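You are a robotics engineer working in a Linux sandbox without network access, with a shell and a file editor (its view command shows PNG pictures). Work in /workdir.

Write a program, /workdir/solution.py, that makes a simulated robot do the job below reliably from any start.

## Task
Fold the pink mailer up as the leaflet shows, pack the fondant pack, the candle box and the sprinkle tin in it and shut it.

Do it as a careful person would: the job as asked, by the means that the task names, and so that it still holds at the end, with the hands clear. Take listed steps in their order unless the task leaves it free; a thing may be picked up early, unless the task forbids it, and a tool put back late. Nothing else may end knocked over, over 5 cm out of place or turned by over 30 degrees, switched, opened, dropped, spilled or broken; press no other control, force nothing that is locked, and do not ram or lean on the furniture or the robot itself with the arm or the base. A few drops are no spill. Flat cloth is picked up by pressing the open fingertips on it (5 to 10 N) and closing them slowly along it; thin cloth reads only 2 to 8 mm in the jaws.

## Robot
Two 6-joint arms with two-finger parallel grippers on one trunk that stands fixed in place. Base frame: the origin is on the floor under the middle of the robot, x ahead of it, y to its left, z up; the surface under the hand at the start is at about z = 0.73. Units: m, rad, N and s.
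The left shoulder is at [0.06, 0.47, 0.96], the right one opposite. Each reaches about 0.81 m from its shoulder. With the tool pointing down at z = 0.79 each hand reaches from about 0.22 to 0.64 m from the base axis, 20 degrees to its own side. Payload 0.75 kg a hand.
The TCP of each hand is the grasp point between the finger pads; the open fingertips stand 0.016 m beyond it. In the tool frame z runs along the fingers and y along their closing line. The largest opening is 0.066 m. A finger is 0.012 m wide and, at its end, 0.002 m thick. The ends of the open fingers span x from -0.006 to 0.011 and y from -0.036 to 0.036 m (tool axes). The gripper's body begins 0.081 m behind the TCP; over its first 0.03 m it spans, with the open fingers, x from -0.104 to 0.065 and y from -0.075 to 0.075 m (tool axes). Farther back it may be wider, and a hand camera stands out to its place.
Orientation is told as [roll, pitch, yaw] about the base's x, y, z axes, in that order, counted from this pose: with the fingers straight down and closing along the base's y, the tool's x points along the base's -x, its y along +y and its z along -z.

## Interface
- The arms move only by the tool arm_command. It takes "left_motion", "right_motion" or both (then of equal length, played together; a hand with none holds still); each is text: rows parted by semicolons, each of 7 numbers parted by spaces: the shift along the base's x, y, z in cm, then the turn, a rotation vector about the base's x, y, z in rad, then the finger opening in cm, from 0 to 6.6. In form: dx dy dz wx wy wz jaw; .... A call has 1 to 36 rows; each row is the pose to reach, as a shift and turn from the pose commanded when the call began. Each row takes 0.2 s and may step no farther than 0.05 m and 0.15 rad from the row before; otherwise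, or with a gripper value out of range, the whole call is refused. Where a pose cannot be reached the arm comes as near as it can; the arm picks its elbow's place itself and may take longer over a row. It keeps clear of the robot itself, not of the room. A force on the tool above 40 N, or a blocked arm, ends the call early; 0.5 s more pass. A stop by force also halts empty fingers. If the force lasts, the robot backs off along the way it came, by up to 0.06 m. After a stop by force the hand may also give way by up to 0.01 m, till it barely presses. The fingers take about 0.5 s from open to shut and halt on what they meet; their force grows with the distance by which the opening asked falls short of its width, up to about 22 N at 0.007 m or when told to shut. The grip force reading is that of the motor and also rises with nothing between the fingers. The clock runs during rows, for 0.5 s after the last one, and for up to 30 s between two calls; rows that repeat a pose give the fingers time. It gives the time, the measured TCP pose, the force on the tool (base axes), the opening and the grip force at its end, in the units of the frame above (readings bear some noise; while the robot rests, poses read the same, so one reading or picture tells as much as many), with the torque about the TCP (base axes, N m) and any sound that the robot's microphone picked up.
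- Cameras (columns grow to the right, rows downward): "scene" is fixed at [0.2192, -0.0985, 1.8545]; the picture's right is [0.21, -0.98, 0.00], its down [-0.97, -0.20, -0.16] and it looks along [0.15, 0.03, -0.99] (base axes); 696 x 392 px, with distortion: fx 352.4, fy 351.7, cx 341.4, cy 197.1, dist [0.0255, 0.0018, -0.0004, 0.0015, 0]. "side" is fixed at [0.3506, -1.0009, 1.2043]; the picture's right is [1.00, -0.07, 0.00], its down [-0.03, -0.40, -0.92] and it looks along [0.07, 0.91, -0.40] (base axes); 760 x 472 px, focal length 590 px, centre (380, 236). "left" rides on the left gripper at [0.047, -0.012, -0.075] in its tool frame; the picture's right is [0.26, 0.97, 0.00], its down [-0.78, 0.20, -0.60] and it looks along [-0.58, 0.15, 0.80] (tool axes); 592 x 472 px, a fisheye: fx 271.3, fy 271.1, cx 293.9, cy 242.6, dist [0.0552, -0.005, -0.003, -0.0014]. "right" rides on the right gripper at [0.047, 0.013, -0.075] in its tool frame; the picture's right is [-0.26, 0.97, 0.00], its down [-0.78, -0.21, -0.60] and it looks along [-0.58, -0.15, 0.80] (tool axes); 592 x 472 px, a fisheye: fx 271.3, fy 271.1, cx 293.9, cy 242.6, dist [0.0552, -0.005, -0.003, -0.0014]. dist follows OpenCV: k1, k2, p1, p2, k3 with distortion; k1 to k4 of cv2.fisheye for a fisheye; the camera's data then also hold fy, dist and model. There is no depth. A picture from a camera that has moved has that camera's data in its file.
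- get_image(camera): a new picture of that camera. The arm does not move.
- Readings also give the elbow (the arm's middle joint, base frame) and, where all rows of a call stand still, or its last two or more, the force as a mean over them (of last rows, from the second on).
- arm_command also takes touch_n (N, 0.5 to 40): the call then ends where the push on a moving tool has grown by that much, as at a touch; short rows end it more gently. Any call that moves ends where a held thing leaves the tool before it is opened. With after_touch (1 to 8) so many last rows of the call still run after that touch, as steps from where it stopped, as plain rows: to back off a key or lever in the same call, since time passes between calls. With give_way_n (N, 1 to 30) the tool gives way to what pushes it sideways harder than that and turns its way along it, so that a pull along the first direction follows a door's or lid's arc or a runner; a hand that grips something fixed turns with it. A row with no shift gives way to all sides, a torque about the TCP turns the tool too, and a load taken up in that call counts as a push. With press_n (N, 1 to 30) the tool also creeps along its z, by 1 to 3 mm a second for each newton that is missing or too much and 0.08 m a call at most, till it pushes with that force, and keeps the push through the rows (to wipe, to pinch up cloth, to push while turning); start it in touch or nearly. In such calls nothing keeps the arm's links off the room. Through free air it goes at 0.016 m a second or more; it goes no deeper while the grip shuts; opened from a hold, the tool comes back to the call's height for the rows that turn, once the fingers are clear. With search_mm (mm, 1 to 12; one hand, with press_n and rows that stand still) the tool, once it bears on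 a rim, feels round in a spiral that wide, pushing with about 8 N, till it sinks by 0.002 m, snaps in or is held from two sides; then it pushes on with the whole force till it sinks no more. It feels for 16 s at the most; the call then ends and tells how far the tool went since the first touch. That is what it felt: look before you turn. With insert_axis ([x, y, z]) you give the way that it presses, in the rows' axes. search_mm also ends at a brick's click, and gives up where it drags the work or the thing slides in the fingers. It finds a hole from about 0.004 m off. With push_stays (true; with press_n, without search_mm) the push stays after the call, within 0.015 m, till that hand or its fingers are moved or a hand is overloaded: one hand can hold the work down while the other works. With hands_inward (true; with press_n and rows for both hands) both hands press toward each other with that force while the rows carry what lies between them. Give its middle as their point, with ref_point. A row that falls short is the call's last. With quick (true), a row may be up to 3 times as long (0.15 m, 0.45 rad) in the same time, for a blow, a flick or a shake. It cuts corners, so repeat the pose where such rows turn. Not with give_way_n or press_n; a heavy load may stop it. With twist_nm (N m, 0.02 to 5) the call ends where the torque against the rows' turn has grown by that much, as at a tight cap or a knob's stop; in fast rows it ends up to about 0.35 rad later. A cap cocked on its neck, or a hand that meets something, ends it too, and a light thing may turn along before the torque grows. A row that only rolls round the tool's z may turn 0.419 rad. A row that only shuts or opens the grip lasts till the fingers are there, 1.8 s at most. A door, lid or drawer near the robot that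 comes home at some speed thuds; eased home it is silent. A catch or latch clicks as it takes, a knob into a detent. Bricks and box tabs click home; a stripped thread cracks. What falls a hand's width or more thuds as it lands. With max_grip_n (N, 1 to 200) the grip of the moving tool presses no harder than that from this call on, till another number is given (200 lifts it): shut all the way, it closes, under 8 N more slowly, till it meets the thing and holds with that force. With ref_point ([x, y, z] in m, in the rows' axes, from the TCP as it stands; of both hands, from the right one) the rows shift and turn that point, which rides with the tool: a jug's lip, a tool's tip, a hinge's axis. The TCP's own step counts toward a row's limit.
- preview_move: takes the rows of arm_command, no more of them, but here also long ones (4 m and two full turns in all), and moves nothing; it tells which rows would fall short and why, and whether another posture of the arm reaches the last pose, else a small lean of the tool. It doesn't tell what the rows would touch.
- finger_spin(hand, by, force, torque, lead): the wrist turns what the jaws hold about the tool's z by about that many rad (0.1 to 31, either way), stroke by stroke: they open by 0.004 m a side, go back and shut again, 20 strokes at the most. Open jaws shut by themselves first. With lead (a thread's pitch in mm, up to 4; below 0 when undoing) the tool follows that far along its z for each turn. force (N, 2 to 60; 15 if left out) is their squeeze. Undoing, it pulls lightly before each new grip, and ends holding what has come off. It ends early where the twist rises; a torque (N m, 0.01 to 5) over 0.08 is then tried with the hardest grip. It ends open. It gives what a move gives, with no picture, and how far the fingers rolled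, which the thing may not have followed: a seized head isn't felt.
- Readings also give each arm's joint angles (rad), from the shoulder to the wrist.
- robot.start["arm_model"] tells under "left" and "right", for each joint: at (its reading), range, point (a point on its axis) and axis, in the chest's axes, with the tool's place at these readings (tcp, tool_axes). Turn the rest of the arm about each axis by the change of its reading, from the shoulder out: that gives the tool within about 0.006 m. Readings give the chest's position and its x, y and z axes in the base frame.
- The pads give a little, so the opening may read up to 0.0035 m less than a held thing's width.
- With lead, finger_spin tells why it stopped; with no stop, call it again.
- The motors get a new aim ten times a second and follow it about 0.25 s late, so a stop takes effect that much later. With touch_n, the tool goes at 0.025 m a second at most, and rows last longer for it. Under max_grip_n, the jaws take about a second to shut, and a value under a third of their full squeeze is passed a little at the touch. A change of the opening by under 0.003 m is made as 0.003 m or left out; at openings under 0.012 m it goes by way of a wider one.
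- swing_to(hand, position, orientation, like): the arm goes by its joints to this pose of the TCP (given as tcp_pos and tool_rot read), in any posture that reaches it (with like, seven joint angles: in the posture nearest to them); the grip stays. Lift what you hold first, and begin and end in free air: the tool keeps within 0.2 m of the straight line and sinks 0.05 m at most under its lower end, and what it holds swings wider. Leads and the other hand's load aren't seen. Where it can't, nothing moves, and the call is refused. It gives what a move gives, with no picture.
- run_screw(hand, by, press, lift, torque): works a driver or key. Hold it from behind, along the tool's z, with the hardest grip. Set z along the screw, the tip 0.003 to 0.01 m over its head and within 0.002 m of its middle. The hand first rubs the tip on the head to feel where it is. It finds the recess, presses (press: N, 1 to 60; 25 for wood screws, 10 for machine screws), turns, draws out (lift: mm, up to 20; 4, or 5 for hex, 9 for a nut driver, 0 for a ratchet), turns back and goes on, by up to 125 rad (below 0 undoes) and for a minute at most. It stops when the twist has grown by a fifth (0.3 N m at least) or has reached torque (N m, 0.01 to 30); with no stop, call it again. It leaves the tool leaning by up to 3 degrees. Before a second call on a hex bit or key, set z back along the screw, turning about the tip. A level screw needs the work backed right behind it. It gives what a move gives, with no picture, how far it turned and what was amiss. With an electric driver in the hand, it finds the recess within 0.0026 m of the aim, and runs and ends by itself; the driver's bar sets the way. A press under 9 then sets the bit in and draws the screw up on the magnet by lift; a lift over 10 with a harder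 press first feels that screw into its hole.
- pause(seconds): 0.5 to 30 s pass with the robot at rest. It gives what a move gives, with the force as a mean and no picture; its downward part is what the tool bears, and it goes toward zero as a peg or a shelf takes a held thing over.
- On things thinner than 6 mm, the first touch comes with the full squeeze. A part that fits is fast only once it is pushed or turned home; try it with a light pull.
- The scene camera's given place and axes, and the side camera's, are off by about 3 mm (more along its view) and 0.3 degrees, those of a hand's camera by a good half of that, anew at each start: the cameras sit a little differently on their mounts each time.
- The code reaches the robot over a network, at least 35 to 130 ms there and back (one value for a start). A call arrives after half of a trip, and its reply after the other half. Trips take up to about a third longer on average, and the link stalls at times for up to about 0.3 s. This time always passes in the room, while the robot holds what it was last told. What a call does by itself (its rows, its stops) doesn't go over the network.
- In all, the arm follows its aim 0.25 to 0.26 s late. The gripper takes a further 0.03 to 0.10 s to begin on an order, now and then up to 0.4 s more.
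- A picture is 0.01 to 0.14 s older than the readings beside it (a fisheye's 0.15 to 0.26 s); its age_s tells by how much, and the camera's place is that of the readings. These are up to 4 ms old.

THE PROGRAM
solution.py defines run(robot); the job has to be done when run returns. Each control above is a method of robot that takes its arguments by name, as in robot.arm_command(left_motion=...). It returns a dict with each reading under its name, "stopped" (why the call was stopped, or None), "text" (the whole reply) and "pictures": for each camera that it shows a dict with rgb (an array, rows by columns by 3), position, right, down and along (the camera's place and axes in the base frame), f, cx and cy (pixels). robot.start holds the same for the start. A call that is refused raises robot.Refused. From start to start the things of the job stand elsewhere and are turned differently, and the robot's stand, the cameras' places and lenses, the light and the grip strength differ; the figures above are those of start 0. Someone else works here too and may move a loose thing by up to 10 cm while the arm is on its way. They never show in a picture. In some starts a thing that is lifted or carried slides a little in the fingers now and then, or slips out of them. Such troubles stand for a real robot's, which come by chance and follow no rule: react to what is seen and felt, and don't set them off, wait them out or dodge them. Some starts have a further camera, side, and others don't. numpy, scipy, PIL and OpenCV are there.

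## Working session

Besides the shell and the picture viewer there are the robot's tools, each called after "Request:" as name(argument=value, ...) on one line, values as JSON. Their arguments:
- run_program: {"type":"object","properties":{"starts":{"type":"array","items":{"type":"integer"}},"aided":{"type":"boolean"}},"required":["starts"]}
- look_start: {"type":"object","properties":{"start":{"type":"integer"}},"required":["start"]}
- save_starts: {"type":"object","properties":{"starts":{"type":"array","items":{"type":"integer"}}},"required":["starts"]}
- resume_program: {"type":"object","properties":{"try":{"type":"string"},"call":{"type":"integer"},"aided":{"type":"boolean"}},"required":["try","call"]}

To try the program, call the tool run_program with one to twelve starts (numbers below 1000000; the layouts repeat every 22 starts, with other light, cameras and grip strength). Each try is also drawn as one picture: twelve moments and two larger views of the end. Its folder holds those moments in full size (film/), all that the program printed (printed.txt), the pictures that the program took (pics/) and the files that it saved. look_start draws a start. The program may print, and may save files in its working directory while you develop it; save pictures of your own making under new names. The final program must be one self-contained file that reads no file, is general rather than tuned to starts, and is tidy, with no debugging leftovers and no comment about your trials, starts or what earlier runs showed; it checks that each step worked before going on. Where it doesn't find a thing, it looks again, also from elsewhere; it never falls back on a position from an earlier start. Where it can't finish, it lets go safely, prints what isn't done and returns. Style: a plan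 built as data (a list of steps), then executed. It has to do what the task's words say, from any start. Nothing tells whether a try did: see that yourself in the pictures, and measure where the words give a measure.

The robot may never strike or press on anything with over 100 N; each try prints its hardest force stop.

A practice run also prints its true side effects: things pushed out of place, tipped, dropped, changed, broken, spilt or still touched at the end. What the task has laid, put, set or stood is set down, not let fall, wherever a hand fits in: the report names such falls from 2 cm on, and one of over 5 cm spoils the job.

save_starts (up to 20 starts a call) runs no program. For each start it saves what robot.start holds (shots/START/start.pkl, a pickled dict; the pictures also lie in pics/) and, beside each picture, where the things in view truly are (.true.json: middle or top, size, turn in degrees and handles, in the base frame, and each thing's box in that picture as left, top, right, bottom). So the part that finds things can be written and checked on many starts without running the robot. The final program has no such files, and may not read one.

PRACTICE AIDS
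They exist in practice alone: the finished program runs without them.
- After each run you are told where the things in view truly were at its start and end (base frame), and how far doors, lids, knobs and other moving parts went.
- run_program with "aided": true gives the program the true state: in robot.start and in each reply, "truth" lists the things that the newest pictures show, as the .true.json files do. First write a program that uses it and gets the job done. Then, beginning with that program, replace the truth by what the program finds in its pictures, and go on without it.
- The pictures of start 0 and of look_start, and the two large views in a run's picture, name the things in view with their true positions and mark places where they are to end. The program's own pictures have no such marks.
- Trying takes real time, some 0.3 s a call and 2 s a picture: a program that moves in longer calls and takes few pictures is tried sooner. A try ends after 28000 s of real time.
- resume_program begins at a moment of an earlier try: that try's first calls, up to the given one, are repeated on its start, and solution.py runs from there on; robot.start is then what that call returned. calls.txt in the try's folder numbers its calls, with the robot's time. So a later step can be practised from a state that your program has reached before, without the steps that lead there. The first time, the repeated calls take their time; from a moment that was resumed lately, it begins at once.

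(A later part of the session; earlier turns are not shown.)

```bash
cd /workdir; cat src/p5*.py
```

```text
# ---------------------------------------------------------------- the plan

Hold = namedtuple('Hold', 'hand take release arguments', defaults=(Job.let_go, ()))
Step = namedtuple('Step', 'name stand hold work arguments result', defaults=((), None))
Bent = namedtuple('Bent', 'creases least')      # a step's result: these creases are bent by at least so much, together

FOR_BACK_WALL = Hold('left', Job.hold_flap, arguments=(-0.042, 0.125, 41, 5, 5))
FOR_FRONT_WALL = Hold('left', Job.hold_flap, arguments=(-0.005, 0.14, 41, 15, -6))
ON_OUTER_WALL = Hold('left', Job.hold_flap, arguments=(-0.005, 0.14, 41))
ON_INNER_WALL = Hold('left', Job.hold_flap, arguments=(-0.01, 0.2, 35))
BY_BACK_WALL = Hold('left', Job.hold_back_wall, Job.let_go_of_back_wall)
ON_FINISHED_WALL = Hold('left', Job.hold_ridge, arguments=('right', -0.012, 56))
ON_LEFT_RIDGE, ON_RIGHT_RIDGE = (Hold(hand, Job.hold_ridge, arguments=(hand, -0.008, 66)) for hand in HANDS)
FOR_LID = Hold('left', Job.hold_ridge, arguments=('left', -0.022, 66, 0.044, 14, (0.0865, 0.092)))

# For each stage, the places of the mailer (x, y, yaw in degrees) where both arms can work, the best first, given its
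# present yaw. The blank turns easily only while it is flat, so it keeps its yaw till its front wall stands.
FLAT_YAWS = (-12, 4)
SWIVELLED = vec(0.34, -0.29, -2 * DEG)
ROWS = np.arange(-0.27, -0.331, -0.005)
STANDS = {
    'back wall': lambda yaw: [(0.35 - 0.0017 * yaw - dx, y, yaw) for y in ROWS for dx in (0, 0.015, 0.03)],
    'front wall': lambda yaw: [(0.4 + 0.001 * yaw - dx, y, yaw) for y in ROWS for dx in (0, 0.008)],
    'right ears': lambda _: [(0.4 - 0.002 * more, y, 10 + more) for y in ROWS for more in (0, 6, 12)],
    'right wall': lambda _: [(0.4, y, 35) for y in ROWS[:6]],
    'left side': lambda _: [(0.36, y, 193) for y in (-0.21, -0.22)],
    'packing': lambda _: [(x, y, 280) for x, y in ((0.335, -0.11), (0.33, -0.122), (0.325, -0.135), (0.315, -0.145))] + [
        (0.36, -0.31, 350), (0.36, -0.36, 350)],
    'lid': lambda _: [(0.335, y, 353) for y in (-0.175, -0.185)]}

PLAN = [
    Step('find the mailer and the goods', None, None, Job.survey),
    Step('lift the back wall', 'back wall', FOR_BACK_WALL, Job.lift_back_wall, (), Bent(['back'], 17)),
    Step('fold the back wall up', 'back wall', ON_INNER_WALL, Job.crease_back_wall, (), Bent(['back'], 66)),
    Step('lift the front wall', 'front wall', FOR_FRONT_WALL, Job.lift_front_wall, (), Bent(['front'], 30)),
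    Step('fold the front wall up', 'front wall', ON_INNER_WALL, Job.crease_front_wall, (), Bent(['front'], 75)),
    Step('fold the right back ear in', 'right ears', ON_OUTER_WALL, Job.crease_ear, ('right', 'back'), Bent(['right back ear'], 80)),
    Step('fold the right front ear in', 'right ears', ON_OUTER_WALL, Job.crease_ear, ('right', 'front'), Bent(['right front ear'], 80)),
    Step('lift the right edge', 'right wall', ON_OUTER_WALL, Job.lift_inner_wall, ('right',), Bent(wall_creases('right'), 8)),
    Step('raise the right wall', 'right wall', ON_OUTER_WALL, Job.raise_outer_wall, ('right',), Bent(['right outer'], 33)),
    Step('bend its top', 'right wall', BY_BACK_WALL, Job.crease_wall_top, ('right',), Bent(['right top', 'right inner'], 52)),
    Step('roll the right wall over', 'right wall', BY_BACK_WALL, Job.roll_wall_over, ('right',)),
    Step('fold the left back ear in', 'left side', ON_FINISHED_WALL, Job.crease_ear, ('left', 'back'), Bent(['left back ear'], 80)),
    Step('fold the left front ear in', 'left side', ON_FINISHED_WALL, Job.crease_ear, ('left', 'front'), Bent(['left front ear'], 80)),
    Step('lift the left edge', 'left side', ON_FINISHED_WALL, Job.lift_inner_wall, ('left',), Bent(wall_creases('left'), 8)),
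    Step('raise the left wall', 'left side', ON_FINISHED_WALL, Job.raise_outer_wall, ('left',), Bent(['left outer'], 33)),
    Step('bend its top', 'left side', ON_FINISHED_WALL, Job.crease_wall_top, ('left',), Bent(['left top', 'left inner'], 52)),
    Step('roll the left wall over', 'left side', ON_FINISHED_WALL, Job.roll_wall_over, ('left',)),
    Step('pack the fondant pack', 'packing', None, Job.pack, ('fondant pack',)),
    Step('pack the candle box', 'packing', None, Job.pack, ('candle box',)),
    Step('pack the sprinkle tin', 'packing', None, Job.pack, ('sprinkle tin',)),
    Step('fold the tuck flap', 'lid', ON_RIGHT_RIDGE, Job.crease_tuck, ('left',), Bent(['tuck'], 62)),
    Step('fold the left wing', 'lid', ON_RIGHT_RIDGE, Job.crease_wing, ('left',), Bent(['left wing'], 84)),
    Step('fold the right wing', 'lid', ON_LEFT_RIDGE, Job.crease_wing, ('right',), Bent(['right wing'], 84)),
    Step('shut the lid', 'lid', FOR_LID, Job.shut_lid, (), Bent(['lid'], 86)),
    Step('see that it stays shut', 'lid', None, Job.inspect, (), Bent(['lid'], 86))]


class Foreman:
    """Carries the plan out: brings the mailer to each step's stand, has it held, and repeats what did not work."""
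    TRIES = 7
    REACH = 0.697                               # of the left hand's fingertips on the table, from its shoulder
    NEAREST = 0.295                             # their least x, for the hand to clear the plate between the arms

    def __init__(self, job):
        self.job, self.stand = job, None

    def gap_to_board(self, place):
        job = self.job
        rots, shifts, _ = BLANK.place(job.tracker.moved_to(place))
        points = np.einsum('nij,nj->ni', rots[BLANK.owner], BLANK.points) + shifts[BLANK.owner]
        board = block(vec(*job.board[:2], TABLE), (*BOARD[:2], 0.03), job.board[2])
        return (points @ board[:, :3].T - board[:, 3]).max(1).min()

    def overreach(self, step, place):
        """How far a step's good, or its hold on a flap, lies outside easy reach, with the mailer at a place."""
        job = self.job
        if step.work is Job.pack:
            return max(0, 0.01 - max(job.rig.ease(choice, place) for choice in job.grips(*step.arguments, place)))
        if not step.hold or step.hold.take is not Job.hold_flap:
            return 0
        tip = job.placed(pose(vec(*step.hold.arguments[:2], 0), W, U), place).tip
        return max(0, np.linalg.norm((tip - job.rig.arms['left'].chain.points[1])[:2]) - self.REACH, self.NEAREST - tip[0])

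    def best_place(self, step):
        """The first of the stand's places that is well clear of the board, or else the clearest."""
        places = (vec(x, y, yaw * DEG) for x, y, yaw in STANDS[step.stand](self.job.place[2] / DEG))
        return max(places, key=lambda place: min(self.gap_to_board(place), 0.025) - 10 * self.overreach(step, place))

    def release(self):
        job = self.job
        if job.holding:
            job.holding.release(job, job.holding.hand)
            job.holding = None

    def bring_to_stand(self, step, within):
        job = self.job
        for tried in range(7):
            yaw, flat = job.place[2] / DEG, job.tracker.angle('back') < 5
            if flat and not FLAT_YAWS[0] < yaw < FLAT_YAWS[1]:
                self.release()
                job.swivel(SWIVELLED)
                continue
            if not self.stand or self.stand[0] != step.stand or step.work is Job.pack and not tried:
                self.stand = step.stand, self.best_place(step)
            place, by_wall = self.stand[1], job.tracker.angle('front') > 55 and step.stand != 'front wall'
            slack = vec(within, within, 5 * DEG if by_wall else np.inf) * (2 if job.holding or tried > 2 else 1)
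            in_reach = job.holding or tried > 2 or self.overreach(step, job.place) < self.overreach(step, place) + 0.004
            if np.all(abs(job.place - place) < slack) and in_reach or job.tracker.angle('lid') > 20:
                return
            self.release()
            job.park('left')
            job.carry(place) if by_wall else job.drag(*place[:2])
        raise Failed('the mailer cannot be brought to where the arms can work on it')

    def do(self, step, afresh=False):
        job = self.job
        if step.stand:
            self.bring_to_stand(step, 0.008 if afresh else 0.012)
        if step.hold != job.holding:
            self.release()
            if step.hold:
                job.park(other(step.hold.hand))
                step.hold.take(job, step.hold.hand, *step.hold.arguments)
                job.holding = step.hold
        step.work(job, *step.arguments)
        require(not step.result or self.shortfall(step) <= 0, 'the card is not bent far enough', Missed)

    def shortfall(self, step):
        return step.result.least - self.job.angles(step.result.creases).sum()

    def carry_out(self, plan):
        """Gives the steps that are left undone. After trouble, it first repeats a step at that stand whose result is lost."""
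        waiting, tries, afresh = list(range(len(plan))), [0] * len(plan), False
        while waiting and tries[waiting[0]] < self.TRIES:
            step = plan[waiting[0]]
            tries[waiting[0]] += 1
            try:
                if afresh:
                    self.job.recover()
                if not (afresh and step.result and self.shortfall(step) < -4):
                    self.do(step, afresh)
                waiting, afresh = waiting[1:], False
            except Failed as trouble:
                print('%s: %s' % (step.name, trouble))
                afresh = not isinstance(trouble, Missed) or tries[waiting[0]] % 3 == 0
                waiting = [k for k, earlier in enumerate(plan[:waiting[0]])
                           if earlier.stand == step.stand and earlier.result and self.shortfall(earlier) > 0] + waiting
        return [plan[k] for k in waiting]


def run(robot):
    job = Job(robot)
    undone = Foreman(job).carry_out(PLAN)
    job.withdraw()
    print('Not done: ' + ', '.join(step.name for step in undone) if undone else 'The mailer is packed and shut.')
```

```bash
cd /workdir; sed -n 1,430p src/p4.py
```

```text
# ---------------------------------------------------------------- the job

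SIDES = {'left': 1, 'right': -1}
ENDS = {'back': 1, 'front': -1}
PARKED = {'left': pose(vec(0.27, 0.22, 0.93), W, -U, OPEN), 'right': pose(vec(0.27, -0.5, 0.93), W, -U, OPEN)}
LOOKOUTS = [pose(vec(x, y, 1.0), W, -U, OPEN) for x, y in ((0.33, 0.22), (0.33, 0.05), (0.42, 0.3), (0.28, -0.02))]
EAR_STROKES = {         # the hand's azimuth, tilt and roll, the tip's height and its gap to the ear, at 0, 60 and 148 degrees
    'right back ear': ((11, 0, -11), (52, 55, 62), (225, 212, 176), (0.02, 0.022, 0.027), (0.007, 0.003, 0.004)),
    'left back ear': ((8, 11, -14), (54, 51, 60), (220, 207, 182), (0.013, 0.017, 0.024), (0.008, 0.003, 0.005)),
    'right front ear': ((8, 8, 0), (40, 40, 42), (25, 10, -5), (0.015, 0.022, 0.028), (0.007, 0.003, 0.004)),
    'left front ear': ((8, 8, 0), (40, 40, 42), (25, 10, -5), (0.015, 0.022, 0.028), (0.007, 0.003, 0.004))}
WALL_STATES = [         # the angles of a side wall's three creases, from flat to rolled over
    (0, 0, 15), (15, 0, 15), (30, 0, 15), (44, 0, 17), (32, 25, 18), (46, 25, 18), (48, 48, 21), (55, 55, 45), (60, 55, 65),
    (75, 60, 85), (90, 76, 104)]
SWIVELS = {             # the edge to push, the way to push it and the point that the blank then turns about
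    'left': (vec(0.27, -0.078, 0), V, vec(-0.044, 0, 0)), 'right': (vec(0.056, -0.215, 0), -U, vec(0.06, 0.105, 0))}


def ramp(x, *knots):
    """Linear interpolation through (x, value) knots."""
    return np.interp(x, *zip(*knots))


def wall_creases(side):
    return side + ' outer', side + ' top', side + ' inner'


def require(condition, trouble, kind=Failed):
    if not condition:
        raise kind(trouble)


class Job:
    """What the robot can do to the mailer and the goods. Poses are in the mailer's frame; a place is x, y and yaw."""

    def __init__(self, robot):
        self.rig = Rig(robot)
        self.tracker = self.rig.tracker
        self.holding = None                     # the hold that keeps the mailer still
        self.at_work = ('back',)                # the creases that were last worked on
        self.locked = set()                     # the creases that a finished side wall keeps still
        self.presses = Counter()                # how often each side wall has been pressed home
        self.board = None
        self.goods = {}                         # where each good was last seen
        self.packed = {}                        # from where to where each packed good lies along v, and its top
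        self.carried = None                     # the hand, the good in it and the pose that it was taken in

    @property
    def place(self):
        return self.tracker.x[[0, 1, 3]]

    def placed(self, p, place=None):
        x, y, yaw = self.place if place is None else place
        rot = turn(W, yaw)
        return Pose(vec(x, y, TABLE) + rot @ p.tip, rot @ p.rot, p.jaw, rot @ p.push)

    def local(self, p):
        x, y, yaw = self.place
        rot = turn(W, -yaw)
        return Pose(rot @ (p.tip - vec(x, y, TABLE)), rot @ p.rot, p.jaw, rot @ p.push)

    def spot(self, panel, u, v, w=0.0, folds=None):
        """Where a point of the flat blank is with the creases as they are, or as given."""
        x = self.tracker.x.copy()
        x[:6] = 0, 0, HALF, 0, 0, 0
        for name, degrees in (folds or {}).items():
            x[BLANK.index[name]] = degrees * DEG
        rots, shifts, _ = BLANK.place(x)
        k = BLANK.names.index(panel)
        return rots[k] @ vec(u, v, w) + shifts[k]

    def go(self, hand, *poses, **options):
        self.rig.move(hand, [self.placed(p) for p in poses], **options)

    def press(self, hand, *poses, **options):
        """Goes through poses that push hard, and again less hard if that is too much for the robot."""
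        for share in (1, 0.85, 0.7):
            with suppress(Overloaded):
                return self.go(hand, *(p._replace(push=share * p.push) for p in poses), **options)
            self.rig.anchor(hand, 0.004)
        raise Failed('the %s hand meets too much force' % hand)

    def travel(self, hand, p):
        self.rig.travel(hand, self.placed(p))

    def shift(self, hand, by, **options):
        """Lets off any push and moves by so much."""
        p = self.local(self.rig.goal(hand))._replace(push=ZERO)
        self.go(hand, p, moved(p, by), **options)

    def park(self, *hands):
        for hand in hands:
            if apart(self.rig.goal(hand), PARKED[hand])[0] > 0.02:
                self.rig.travel(hand, PARKED[hand])

    def wait(self, seconds):
        self.rig.call('pause', seconds=seconds)

    def back_out(self, hand):
        """Lets go of anything and draws the hand back along its fingers."""
        arm = self.rig.arms[hand]
        arm.rest_on_readings()
        with suppress(Failed):
            self.rig.anchor(hand, 0.002)
        if self.carried and hand == self.carried[0]:
            self.put_back()
        p = self.rig.goal(hand)._replace(jaw=max(arm.gap, 0.028))
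        if p.tip[2] < 0.92:
            self.rig.move(hand, [p] * 3 + [moved(p, 0.02 * W - 0.075 * p.rot[:, 2])], pace=0.015, max_grip_n=200)

    def withdraw(self):
        """Takes both hands away from wherever they are, the one that holds the mailer last."""
        hands = sorted(HANDS, key=lambda hand: self.holding is not None and hand == self.holding.hand)
        self.holding = None
        for hand in hands * 3:
            with suppress(Failed):
                if apart(self.rig.where(hand), PARKED[hand])[0] > 0.03:
                    with suppress(Failed):
                        self.back_out(hand)
                    self.park(hand)
                    self.rig.anchor(hand, 0.002)

    def recover(self):
        """After trouble, takes the hands away and sees anew where the mailer is and how it is folded."""
        self.withdraw()
        before = self.tracker.x.copy(), self.tracker.cov.copy()
        self.find_mailer()
        before[0][[0, 1, 3]] = self.place
        self.tracker.x, self.tracker.cov = before
        self.tracker.loosen(0.01, 3)
        self.surround()
        self.refit(self.pictures())
        self.park(*HANDS)

    # ------------------------------------------------------------ looking

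    def find_mailer(self, swing=45):
        """Finds the mailer afresh, with the hands parked."""
        views = self.pictures()
        for lookout in (None, *LOOKOUTS):
            if lookout:
                self.rig.travel('left', lookout)
                views[:2] = self.rig.view('scene'), self.rig.view('left')
            self.tracker.search(views[0], swing)
            fit = self.tracker.update(views[0])
            if fit.hits > max(40, fit.misses):
                self.tracker.update(*views[1:])
                return
        raise Failed('the mailer is not to be seen')

    def surround(self):
        """Brings each hand to where it sees the whole mailer from its side."""
        for hand in HANDS:
            sides = (turn(W, azimuth * DEG) @ V * SIDES[hand] for azimuth in (0, 15, -15))
            choices = ((hand, pose(vec(*self.place[:2], TABLE + 0.17) + 0.28 * out, lean(out, 78), W, OPEN)) for out in sides)
            self.rig.travel(*max(choices, key=self.rig.ease))

    def pictures(self):
        return [self.rig.view(camera) for camera in ('scene', *HANDS)]

    def assume(self, panels, state):
        for panel, degrees in zip(panels, state):
            self.tracker.expect(panel, degrees, 5)

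    def refit(self, views):
        """Seeks the mailer, and the angle of each crease that is free to move, afresh."""
        def vary(panels=(), state=()):
            tracker.x[BLANK.size:], tracker.cov = errors, cov.copy()
            tracker.loosen(0.006, 2, set(sum(groups, ())) - self.locked, 3)
            self.assume(panels, state)

        def search():
            vary()
            tracker.search(views[0])

        tracker = self.tracker
        errors, cov = tracker.x[BLANK.size:].copy(), tracker.cov.copy()
        groups = dict.fromkeys([self.at_work, ('back',), ('lid',), ('tuck',), ('front',), ('left wing',), ('right wing',)])
        for _ in range(2):
            fit = tracker.choose(views, [vary, search])
            for panels in filter(self.locked.isdisjoint, groups):
                states = WALL_STATES if len(panels) > 1 else np.arange(0, 105, 13)[:, None]
                fit = tracker.choose(views, [vary, *(partial(vary, panels, state) for state in states)])
            if fit.good:
                break

    def doubt_state(self, before):
        """Fits everything afresh, from a state of the tracker. The mailer has to be about where it was."""
        self.tracker.x, self.tracker.cov = before
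        place = self.place
        self.refit(self.pictures())
        require(np.all(abs(self.place - place) < (0.015, 0.015, 6 * DEG)), 'the mailer is not where it was')

    def look(self, *cameras):
        """Takes in new pictures. The mailer has to be about where and as it was."""
        before = self.tracker.x, self.tracker.cov
        fit = self.tracker.update(*(self.rig.view(camera) for camera in cameras))
        if fit.misses > max(fit.hits, 20):
            self.doubt_state(before)
            require(np.all(abs(self.tracker.x - before[0])[6:BLANK.size] < 20 * DEG), 'the mailer is not folded as it was')
        return fit

    def angles(self, panels):
        return vec(*map(self.tracker.angle, panels))

    def bending(self, *panels):
        """Notes that creases are about to be worked on, and gives their angles."""
        self.at_work = panels
        return self.angles(panels)

    def measure(self, panels, *expected):
        """Looks how far creases are bent that should have come to rest at about these angles."""
        others = WALL_STATES if len(panels) > 1 else np.arange(expected[0] + 12, 0, -12)[:, None]
        self.assume(panels, expected)
        before = self.tracker.x, self.tracker.cov
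        if not self.tracker.choose(self.pictures(), [partial(self.assume, panels, state) for state in (expected, *others)]).good:
            self.doubt_state(before)
        return self.angles(panels)

    def support(self, x, y):
        """The height of what a good rests on at a point outside the mailer."""
        if self.board is None:
            return TABLE + BOARD[2]
        offset = turn(W, -self.board[2])[:2, :2] @ (vec(x, y) - self.board[:2])
        return TABLE + BOARD[2] * np.all(abs(offset) < BOARD[:2])

    def sight(self, view, name):
        place = self.tracker.sight(view, GOODS[name], TABLE + BOARD[2] + GOODS_HEIGHT)
        return None if place is None else self.tracker.sight(view, GOODS[name], self.support(*place[:2]) + GOODS_HEIGHT)

    def find_goods(self, *names):
        missing = list(names)
        for lookout in (None, *LOOKOUTS):
            if lookout:
                self.rig.travel('left', lookout)
            for camera in ('scene', 'left', 'right'):
                view = self.rig.view(camera)
                seen = {name: self.sight(view, name) for name in missing}
                self.goods.update({name: place for name, place in seen.items() if place is not None})
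                missing = [name for name in missing if seen[name] is None]
                if not missing:
                    return self.note_obstacles()
        raise Failed('the %s is not to be seen' % missing[0])

    def note_obstacles(self, held=None):
        self.rig.obstacles = [block(vec(x, y, TABLE), (GOODS[name].length / 2, GOODS[name].width / 2, 0.026), yaw)
                              for name, (x, y, yaw) in self.goods.items() if name not in self.packed and name != held]

    def survey(self):
        """Finds the mailer, the goods and the board that they lie on in a row."""
        self.withdraw()
        for hand in HANDS:
            self.tracker.calibrate(self.rig.view(hand))
        self.find_mailer(180)
        self.find_goods(*GOODS)
        row = np.array(list(self.goods.values()))[:, :2]
        across = np.linalg.svd(row - row.mean(0))[2][1]
        self.board = vec(*row.mean(0), math.atan2(across[1], across[0]))

    # ------------------------------------------------------------ holding the mailer

    def press_on(self, hand, point, wrist, eye, jaw, force, brace=ZERO):
        """Pins the mailer to the table under the fingertips. brace is a level push against the other hand's to come."""
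        touch = pose(point + 0.005 * math.sqrt(1 - wrist[2] ** 2) * W, wrist, eye, jaw)
        self.travel(hand, moved(touch, 0.05 * (W + wrist)))
        self.look(hand)
        self.go(hand, moved(touch, 0.014 * W), free=True, stay=1)
        self.press(hand, touch, touch._replace(push=-force * W), touch._replace(push=brace - force * W), pace=0.008)
        self.tracker.loosen(0.002, 0.7)

    def let_go(self, hand):
        self.shift(hand, 0.05 * (W - self.local(self.rig.goal(hand)).rot[:, 2]))

    def hold_flap(self, hand, u, v, tilt, azimuth=15, brace=0):
        towards = turn(W, azimuth * DEG - self.place[2] / 2) @ V
        self.press_on(hand, vec(u, v, 2 * HALF), lean(towards, tilt), towards, 0.05, 17, brace * U)

    def hold_ridge(self, hand, side, u, tilt, jaw=OPEN, force=22, limits=(0.081, 0.09)):
        """Leans on a finished side wall from outside, with the fingertips on its top between these limits of v."""
        out, aim = SIDES[side] * V, np.mean(limits) + 0.002
        for _ in range(4):
            self.press_on(hand, vec(u, aim * out[1], 0.0745), lean(out, tilt), W, jaw, force)
            self.look(hand)
            landed = self.local(self.rig.where(hand)).tip @ out
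            if limits[0] < landed < limits[1]:
                return
            self.shift(hand, 0.02 * W)
            aim += np.clip(0.4 * (np.mean(limits) - landed), -0.003, 0.003)
        raise Failed('the fingers do not come to rest on the %s wall' % side)

    def hold_back_wall(self, hand):
        """Pinches the back wall by its left corner, sets it upright and presses it to the table."""
        def astride(v, w):
            return moved(grip, vec(w / math.tan(self.tracker.angle('back') * DEG), v, w) - grip.tip * (0, 1, 1))._replace(jaw=OPEN)

        grip = pose(vec(0.058, 0.078, 0.066), lean(V, 78), -W)
        self.travel(hand, astride(0.165, 0.086))
        self.look(hand)
        self.go(hand, astride(0.165, 0.086), astride(0.078, 0.066), pace=0.02, stay=1, free=True)
        self.go(hand, grip._replace(jaw=0.012), grip, pace=0.004, stay=3)
        self.go(hand, grip._replace(push=-7 * W), stay=1)
        self.tracker.loosen(0.004, 3)
        require(self.measure(['back'], 90)[0] > 83, 'the back wall is not held upright')

    def let_go_of_back_wall(self, hand):
        grip = self.local(self.rig.goal(hand))._replace(push=ZERO)
        self.go(hand, grip, grip._replace(jaw=0.04), stay=2)
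        self.shift(hand, 0.08 * V + 0.03 * W, pace=0.02)
        if self.tracker.angle('right outer') < 80:
            self.tracker.expect('back', 78, 5)

    # ------------------------------------------------------------ moving the mailer

    def slide(self, path, force, place):
        """Slides the right hand's fingertips along a level path, pressing down, which should bring the blank to a place."""
        self.rig.move('right', path, pace=0.008, stay=1, press_n=force, insert_axis=[0, 0, -1])
        self.tracker.x[[0, 1, 3]] = place
        self.let_go('right')
        self.rig.anchor('right')
        self.park('right')
        self.find_mailer()

    def drag(self, x, y):
        """Drags the blank under the fingertips, without turning it."""
        place, (u, eye) = vec(x, y, self.place[2]), (0.095, -U) if self.tracker.angle('back') < 5 else (-0.008, U)
        self.press_on('right', vec(u, 0, 2 * HALF), lean(-U, 7), eye, 0.03, 4)
        held, way = self.rig.goal('right'), np.r_[place[:2] - self.place[:2], 0]
        self.slide([moved(held, f * way)._replace(push=held.push + 5 * unit(way)) for f in np.linspace(0, 1, 9)], 6, place)

    def swivel(self, place):
        """Turns the flat blank to a place by pushing one of its edges along the table."""
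        def swung(point, angle):
            return pivot + turn(W, angle) @ (point - pivot)

        edge, way, pivot = SWIVELS['left' if place[2] > self.place[2] else 'right']
        start = place[:2] + ((turn(W, place[2]) - turn(W, self.place[2])) @ pivot)[:2]
        if np.linalg.norm(self.place[:2] - start) > 0.025:
            self.drag(*start)
        by, eye = place[2] - self.place[2], turn(W, -self.place[2]) @ -U
        self.press_on('right', edge - 0.016 * way, W, eye, 0, 2)
        path = [self.placed(pose(swung(edge - 0.004 * way, angle), W, eye, 0, -2 * W)) for angle in np.linspace(0, by, 9)]
        self.slide(path, 2, vec(*self.placed(pose(swung(ZERO, by), W, eye)).tip[:2], place[2]))

    def carry(self, place):
        """Slides the box to a place by its front wall. It turns mostly where it is farthest from the goods."""
        def path(grip):
            shares = [(f * f if place[1] > start[1] else f * (2 - f), f) for f in np.linspace(0, 1, 13)]
            return [self.placed(moved(grip, lift * W + f * squaring), start + (g, g, f) * (place - start)) for g, f in shares]

        def roll(grip):
            q = chain.posture(path(grip)[0].tip - path(grip)[0].rot @ TIP, path(grip)[0].rot)
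            rolls = []
            for p in path(grip) if q is not None else ():
                q = chain.inverse(p.tip - p.rot @ TIP, p.rot, q)
                rolls.append(abs(q[5]))
            return max(rolls, default=np.inf)

        start, chain = self.place, self.rig.arms['right'].chain
        lift = 0.006 if self.tracker.angle('right outer') > 80 else 0.003
        point = self.spot('front', -0.107, 0.025)
        squaring = self.spot('front', -0.107, 0.025, 0, {'front': 86}) - point      # the grip sets the wall upright
        grip = min((pose(point, lean(-U, 5), eye) for eye in (V, -V)), key=roll)
        astride = pose(point, lean(-U, ramp(self.tracker.angle('tuck'), (30, 5), (60, 16))), grip.rot[:, 0], 0.03)  # clear of the tuck
        self.travel('right', moved(astride, 0.06 * W))
        self.look('right')
        self.go('right', astride, grip._replace(jaw=0.03), stay=1, free=True)
        self.go('right', grip, stay=2)
        self.rig.move('right', path(grip), pace=0.015, stay=2)
        self.tracker.x[[0, 1, 3]] = place
        self.tracker.loosen(0.006, 4)
        self.tracker.expect('front', 86, 3)
        self.go('right', moved(grip, squaring), moved(grip, squaring)._replace(jaw=0.03), moved(astride, squaring), stay=2)
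        self.shift('right', 0.08 * W, stay=1)
        self.look('right', 'scene')

    # ------------------------------------------------------------ front and back wall

    def raise_edge(self, panel, u, v, aside, at, push, to, dig=3):
        """Raises a panel by pushing one fingertip against its edge, towards the crease, and rising with it.

        The finger comes down by aside from the edge, with the force dig. at(point, degrees) is its pose, push(degrees) its force.
        """
        def step(degrees, share=1.0, lift=0.0):
            edge = self.spot(panel, u, v, -HALF, {panel: degrees})
            inward = unit(np.cross(np.cross(hinge - edge, axis), -axis))
            p = at(edge, degrees)
            force = share * push(degrees) * inward + lift * np.cross(inward, axis)
            return self.tag(p._replace(tip=p.tip + depth * p.rot[:, 2], push=force), **{panel: degrees})

        _, hinge, axis, _ = BLANK.panels[panel]
        now = max(*self.bending(panel), 0)
        depth = np.clip(self.spot(panel, u, v, -HALF)[2], 0, 0.007)
        met = step(now, 0)
        start, beside = moved(met, aside), moved(met, -0.003 * unit(step(now).push * (1, 1, 0)))
        self.travel('right', moved(start, 0.07 * W))
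        self.look('right')
        self.go('right', moved(start, (0.012 + depth) * W), free=True, stay=2)
        self.look('right')
        if depth < 0.007:
            self.go('right', start, start._replace(push=-7 * W), pace=0.004, stay=2)
            self.tracker.touch(self.rig.arms['right'], TIP + (at(ZERO, now).tip @ -met.rot), TABLE)
        self.go('right', moved(start, 0.006 * W), moved(beside, 0.006 * W), pace=0.004, stay=1, free=True)
        self.rig.trim('right')
        dig *= depth < 0.007
        self.go('right', beside._replace(push=-dig * W), pace=0.002, stay=2)
        self.go('right', step(now, 0.5, min(-1, 2 - dig)), pace=0.002, stay=1)
        self.go('right', step(now, 1, min(-1, 2 - dig)), stay=2)
        self.go('right', *(step(d, 1, min(3, (d - now) / 4)) for d in np.arange(now + 4, to + 2, 4)), pace=0.0035)
        self.wait(6)
        self.go('right', step(0.8 * to, 0.8, 2), step(0.67 * to, 0.6, 1), step(0.55 * to, 0.3), pace=0.004)
        self.shift('right', 0.25 * aside + 0.03 * W, pace=0.01)
        self.tracker.loosen(0.005, 1.5)

    def lift_back_wall(self):
        """Lifts the wall by the top edge of its ear, from the gap between the ear and the wing."""
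        def at(point, degrees):
            tilt, jaw = ramp(degrees, (25, 10), (65, -8)), ramp(degrees, (25, OPEN), (65, 0.045))
            return pose(point, lean(outward, tilt), np.cross(outward, W), jaw, finger=outward)

        outward = turn(W, -8 * DEG) @ U
        self.raise_edge('back', 0.1295, 0.103, vec(0.006, 0.013, 0), at, lambda d: ramp(d, (15, 15), (45, 10), (75, 6)), 62)
        self.tracker.loosen(0, 0, ('lid', 'left wing', 'left back ear'), 4)
        self.shift('right', vec(-0.01, -0.06, 0.06), stay=2)
        self.measure(['back'], 24)

    def crease_back_wall(self):
        """Folds the wall, by its lid, far enough over that it springs back to upright."""
        def at(degrees, clear=0.0):
```

```bash
cd /workdir; cat src/p1.py
```

```text
"""Folds the pink mailer up, packs the three goods in it and shuts it.

Places on the mailer are given in its own frame: u towards the lid, v to its left, w up from the table.
"""
import math
from collections import Counter, namedtuple
from contextlib import suppress
from functools import cached_property, partial

import cv2
import numpy as np
from scipy.ndimage import map_coordinates
from scipy.spatial.transform import Rotation

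DEG = math.pi / 180
TABLE = 0.730
HALF = 0.0014                                   # half the card's thickness
OPEN = 0.066
TIP = np.array([0.004, 0, 0.016])               # midway between the fingertips, in the tool frame
DOWN = np.diag([-1.0, 1, -1])
U, V, W = np.eye(3)
ZERO = np.zeros(3)
HANDS = ('left', 'right')

Good = namedtuple('Good', 'length width hues saturation lean')      # lean: of the hand that carries it
GOODS = {'candle box': Good(0.085, 0.045, (195, 235), 0.25, 25), 'fondant pack': Good(0.075, 0.046, (68, 125), 0.22, 26),
         'sprinkle tin': Good(0.05, 0.05, (39, 58), 0.46, 32)}
GOODS_HEIGHT = 0.017
BOARD = np.array([0.065, 0.14, 0.008])          # half the width and length, and the height, of the board under the goods


class Failed(Exception):
    """A step could not be brought about."""


class Missed(Failed):
    """A step's motions went as planned and left the hand free, but the card is not as it should be."""


class Slipped(Failed):
    """A motion ended because what was between the fingers left them."""


class Overloaded(Failed):
    """A motion ended because the force on the hand passed the robot's limit."""


# ---------------------------------------------------------------- geometry

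def vec(*values):
    return np.array(values, float)


def unit(v):
    return np.asarray(v, float) / np.linalg.norm(v)


def cos_sin(degrees):
    return math.cos(degrees * DEG), math.sin(degrees * DEG)


def turn(axis, angle):
    """The rotation about a unit axis."""
    k = np.array([[0, -axis[2], axis[1]], [axis[2], 0, -axis[0]], [-axis[1], axis[0], 0]])
    return np.eye(3) + math.sin(angle) * k + (1 - math.cos(angle)) * k @ k


def from_rotvec(v):
    return Rotation.from_rotvec(v).as_matrix()


def to_rotvec(rot):
    return Rotation.from_matrix(rot).as_rotvec()


def nearest_rotation(columns):
    a, _, b = np.linalg.svd(np.array(columns, float).T)
    return a @ b


def lean(towards, degrees):
    """The direction that leans from the vertical towards a level one."""
    c, s = cos_sin(degrees)
    return c * W + s * unit(towards)


def tool_axes(wrist, eye):
    """The tool's orientation with the wrist, and the camera, to these sides of the fingertips."""
    z = -unit(wrist)
    x = unit(eye - z * (eye @ z))
    return np.c_[x, np.cross(z, x), z]


# ---------------------------------------------------------------- the blank

def blank_panels():
    """Name: (parent, a point of the crease, its axis, outline), as the blank lies flat."""
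    def box(u0, u1, v0, v1):
        return [(u0, v0), (u1, v0), (u1, v1), (u0, v1)]

    def corner(v, first):
        return [(0.292 + 0.022 * c, v + 0.022 * s) for c, s in (cos_sin(first + 30 * k) for k in range(4))]

    ear = np.array([(.0625, .09), (.0625, .141), (.066, .145), (.114, .145), (.128, .12), (.1305, .09)])
    wing = np.array([(.135, .082), (.139, .102), (.148, .117), (.162, .131), (.183, .146), (.218, .146), (.24, .082)])
    inner = np.array([(-.0565, .173), (.0565, .173), (.054, .2445), (-.054, .2445)])
    tuck = [(.2467, -.078)] + corner(-.056, -90) + corner(.056, 0) + [(.2467, .078)]
    panels = {'base': (None, ZERO, V, box(-.059, .059, -.093, .093)),
              'front': ('base', -.059 * U, V, box(-.132, -.059, -.09, .09)),
              'back': ('base', .059 * U, -V, box(.059, .132, -.09, .09)),
              'lid': ('back', .132 * U, -V, box(.132, .2467, -.082, .082)),
              'tuck': ('lid', .2467 * U, -V, tuck)}
    for side, s in (('left', 1), ('right', -1)):
        panels.update({
            side + ' front ear': ('front', s * .09 * V, s * U, ear * (-1, s)),
            side + ' back ear': ('back', s * .09 * V, s * U, ear * (1, s)),
            side + ' wing': ('lid', s * .082 * V, s * U, wing * (1, s)),
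            side + ' outer': ('base', s * .093 * V, s * U, box(-.0598, .0598, s * .093, s * .1663)),
            side + ' top': (side + ' outer', s * .1663 * V, s * U, box(-.0565, .0565, s * .1663, s * .173)),
            side + ' inner': (side + ' top', s * .173 * V, s * U, inner * (1, s))})
    return panels


class Blank:
    """The blank as jointed slabs. Its state is x, y, z, yaw, pitch, roll and the angle of each crease."""

    def __init__(self):
        self.panels = blank_panels()
        self.names = list(self.panels)
        self.index = {name: 5 + k for k, name in enumerate(self.names) if k}
        self.size = 5 + len(self.names)
        self.moved_by = np.zeros((len(self.names), self.size))
        self.planes = np.tile([0, 0, 1, HALF], (len(self.names), 12, 1))
        self.planes[:, 1, 2] = -1
        self.plane_is_cut = np.zeros((len(self.names), 12), bool)
        samples = []
        for k, (name, (parent, _, _, outline)) in enumerate(self.panels.items()):
            self.moved_by[k, :6] = 1
            if parent:
                self.moved_by[k] = self.moved_by[self.names.index(parent)]
                self.moved_by[k, 5 + k] = 1
            creases = [(p, axis) for n, (owner, p, axis, _) in self.panels.items() if owner and name in (n, owner)]
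            corners = np.c_[np.array(outline), np.zeros(len(outline))]
            for e, (a, b) in enumerate(zip(corners, np.roll(corners, -1, 0))):
                out = np.cross(unit(b - a), W)
                out *= np.sign(out @ (a - corners.mean(0)))
                cut = all(np.linalg.norm(np.cross((a + b) / 2 - p, axis)) > 1e-4 for p, axis in creases)
                self.planes[k, 2 + e] = *out, out @ a
                self.plane_is_cut[k, 2 + e] = cut
                count = max(1, int(np.linalg.norm(b - a) / 0.004))
                for point in a + (b - a) * (np.arange(count)[:, None] + 0.5) / count:
                    if not (point[0] < -.13 and abs(point[1]) < .012):      # the thumb notch
                        samples.append((k, point, out))
        self.owner, self.points, self.outward = (np.array(column) for column in zip(*samples))

    def place(self, x):
        """Each panel's rotation and shift, and the twist (axis, shift at the origin) of each state variable."""
        rot, origin = np.eye(3), x[:3]
        twists = [np.r_[ZERO, axis] for axis in np.eye(3)]
        for axis, angle in zip((W, V, U), x[3:6]):
            twists.append(np.r_[rot @ axis, np.cross(origin, rot @ axis)])
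            rot = rot @ turn(axis, angle)
        rots, shifts = [rot], [origin]
        for name in self.names[1:]:
            parent, point, axis, _ = self.panels[name]
            rot, shift = rots[self.names.index(parent)], shifts[self.names.index(parent)]
            fold = turn(axis, x[self.index[name]])
            twists.append(np.r_[rot @ axis, np.cross(rot @ point + shift, rot @ axis)])
            rots.append(rot @ fold)
            shifts.append(shift + rot @ (point - fold @ point))
        return np.array(rots), np.array(shifts), np.array(twists)

    def cast(self, rots, shifts, origin, rays):
        """How far each ray goes till it meets the card, and whether it meets a pink face there."""
        depth, pink = np.full(len(rays), np.inf), np.zeros(len(rays), bool)
        for planes, is_cut, rot, shift in zip(self.planes, self.plane_is_cut, rots, shifts):
            slope = rays @ (rot @ planes[:, :3].T) + 1e-12
            reach = (planes[:, 3] - planes[:, :3] @ ((origin - shift) @ rot)) / slope
            entries = np.where(slope < 0, reach, -np.inf)
            entry = entries.max(1)
            hit = (entry > 0) & (entry < np.where(slope > 0, reach, np.inf).min(1)) & (entry < depth)
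            depth[hit], pink[hit] = entry[hit], ~is_cut[entries[hit].argmax(1)]
        return depth, pink


BLANK = Blank()


# ---------------------------------------------------------------- the arms

class Chain:
    """The kinematics of one arm."""
    JOINTS = [0, 1, 3, 4, 5, 6]

    def __init__(self, model, chest):
        self.home, self.points, self.axes, self.limits = (
            np.array(model[key], float)[self.JOINTS] for key in ('at', 'point', 'axis', 'range'))
        self.points += chest
        self.axes /= np.linalg.norm(self.axes, axis=1)[:, None]
        self.tcp, self.rot = np.array(model['tcp']) + chest, nearest_rotation(model['tool_axes'])

    def joints(self, q):
        """The TCP, the tool's axes, and each joint's point and axis."""
        rot, shift, points, axes = np.eye(3), ZERO, [], []
        for point, axis, angle in zip(self.points, self.axes, q - self.home):
            points.append(rot @ point + shift)
            axes.append(rot @ axis)
            step = turn(axis, angle)
            rot, shift = rot @ step, shift + rot @ (point - step @ point)
        return rot @ self.tcp + shift, rot @ self.rot, np.array(points), np.array(axes)

    def forward(self, q):
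        return self.joints(q)[:2]

    def jacobian(self, q):
        tcp, rot, points, axes = self.joints(q)
        return tcp, rot, np.vstack([np.cross(axes, tcp - points).T, axes.T])

    def inverse(self, tcp, rot, q, damping=1e-5, steps=40):
        q = np.array(q, float)
        for _ in range(steps):
            now, rot_now, jac = self.jacobian(q)
            error = np.r_[tcp - now, to_rotvec(rot @ rot_now.T)]
            if np.abs(error).max() < 1e-5:
                break
            step = jac.T @ np.linalg.solve(jac @ jac.T + damping * np.eye(6), error)
            q += step * min(1, 0.4 / np.abs(step).max())
        return q

    def posture(self, tcp, rot):
        """Joint angles for a pose, elbow up and forearm not upside down; None if it is out of reach."""
        wrist = tcp - 0.2 * rot[:, 2] - self.points[1]
        ahead = self.points[4] - self.points[1]
        waist = self.home[0] + math.atan2(wrist[1], wrist[0]) - math.atan2(ahead[1], ahead[0])
        for roll in (0, 2, -2):
            q = self.inverse(tcp, rot, [waist, 0.4, 1.3, 0, 1.3, waist + roll], 1e-4, 80)
            if (math.cos(q[3]) * np.sign(q[4]) < -0.6) != (q[4] < 0):
                q[3:] = q[3] + math.pi, -q[4], q[5] + math.pi
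            q = self.inverse(tcp, rot, (q + math.pi) % (2 * math.pi) - math.pi)
            within = np.all(q > self.limits[:, 0]) and np.all(q < self.limits[:, 1])
            if within and np.linalg.norm(self.forward(q)[0] - tcp) < 1e-3:
                return q
        return None
```

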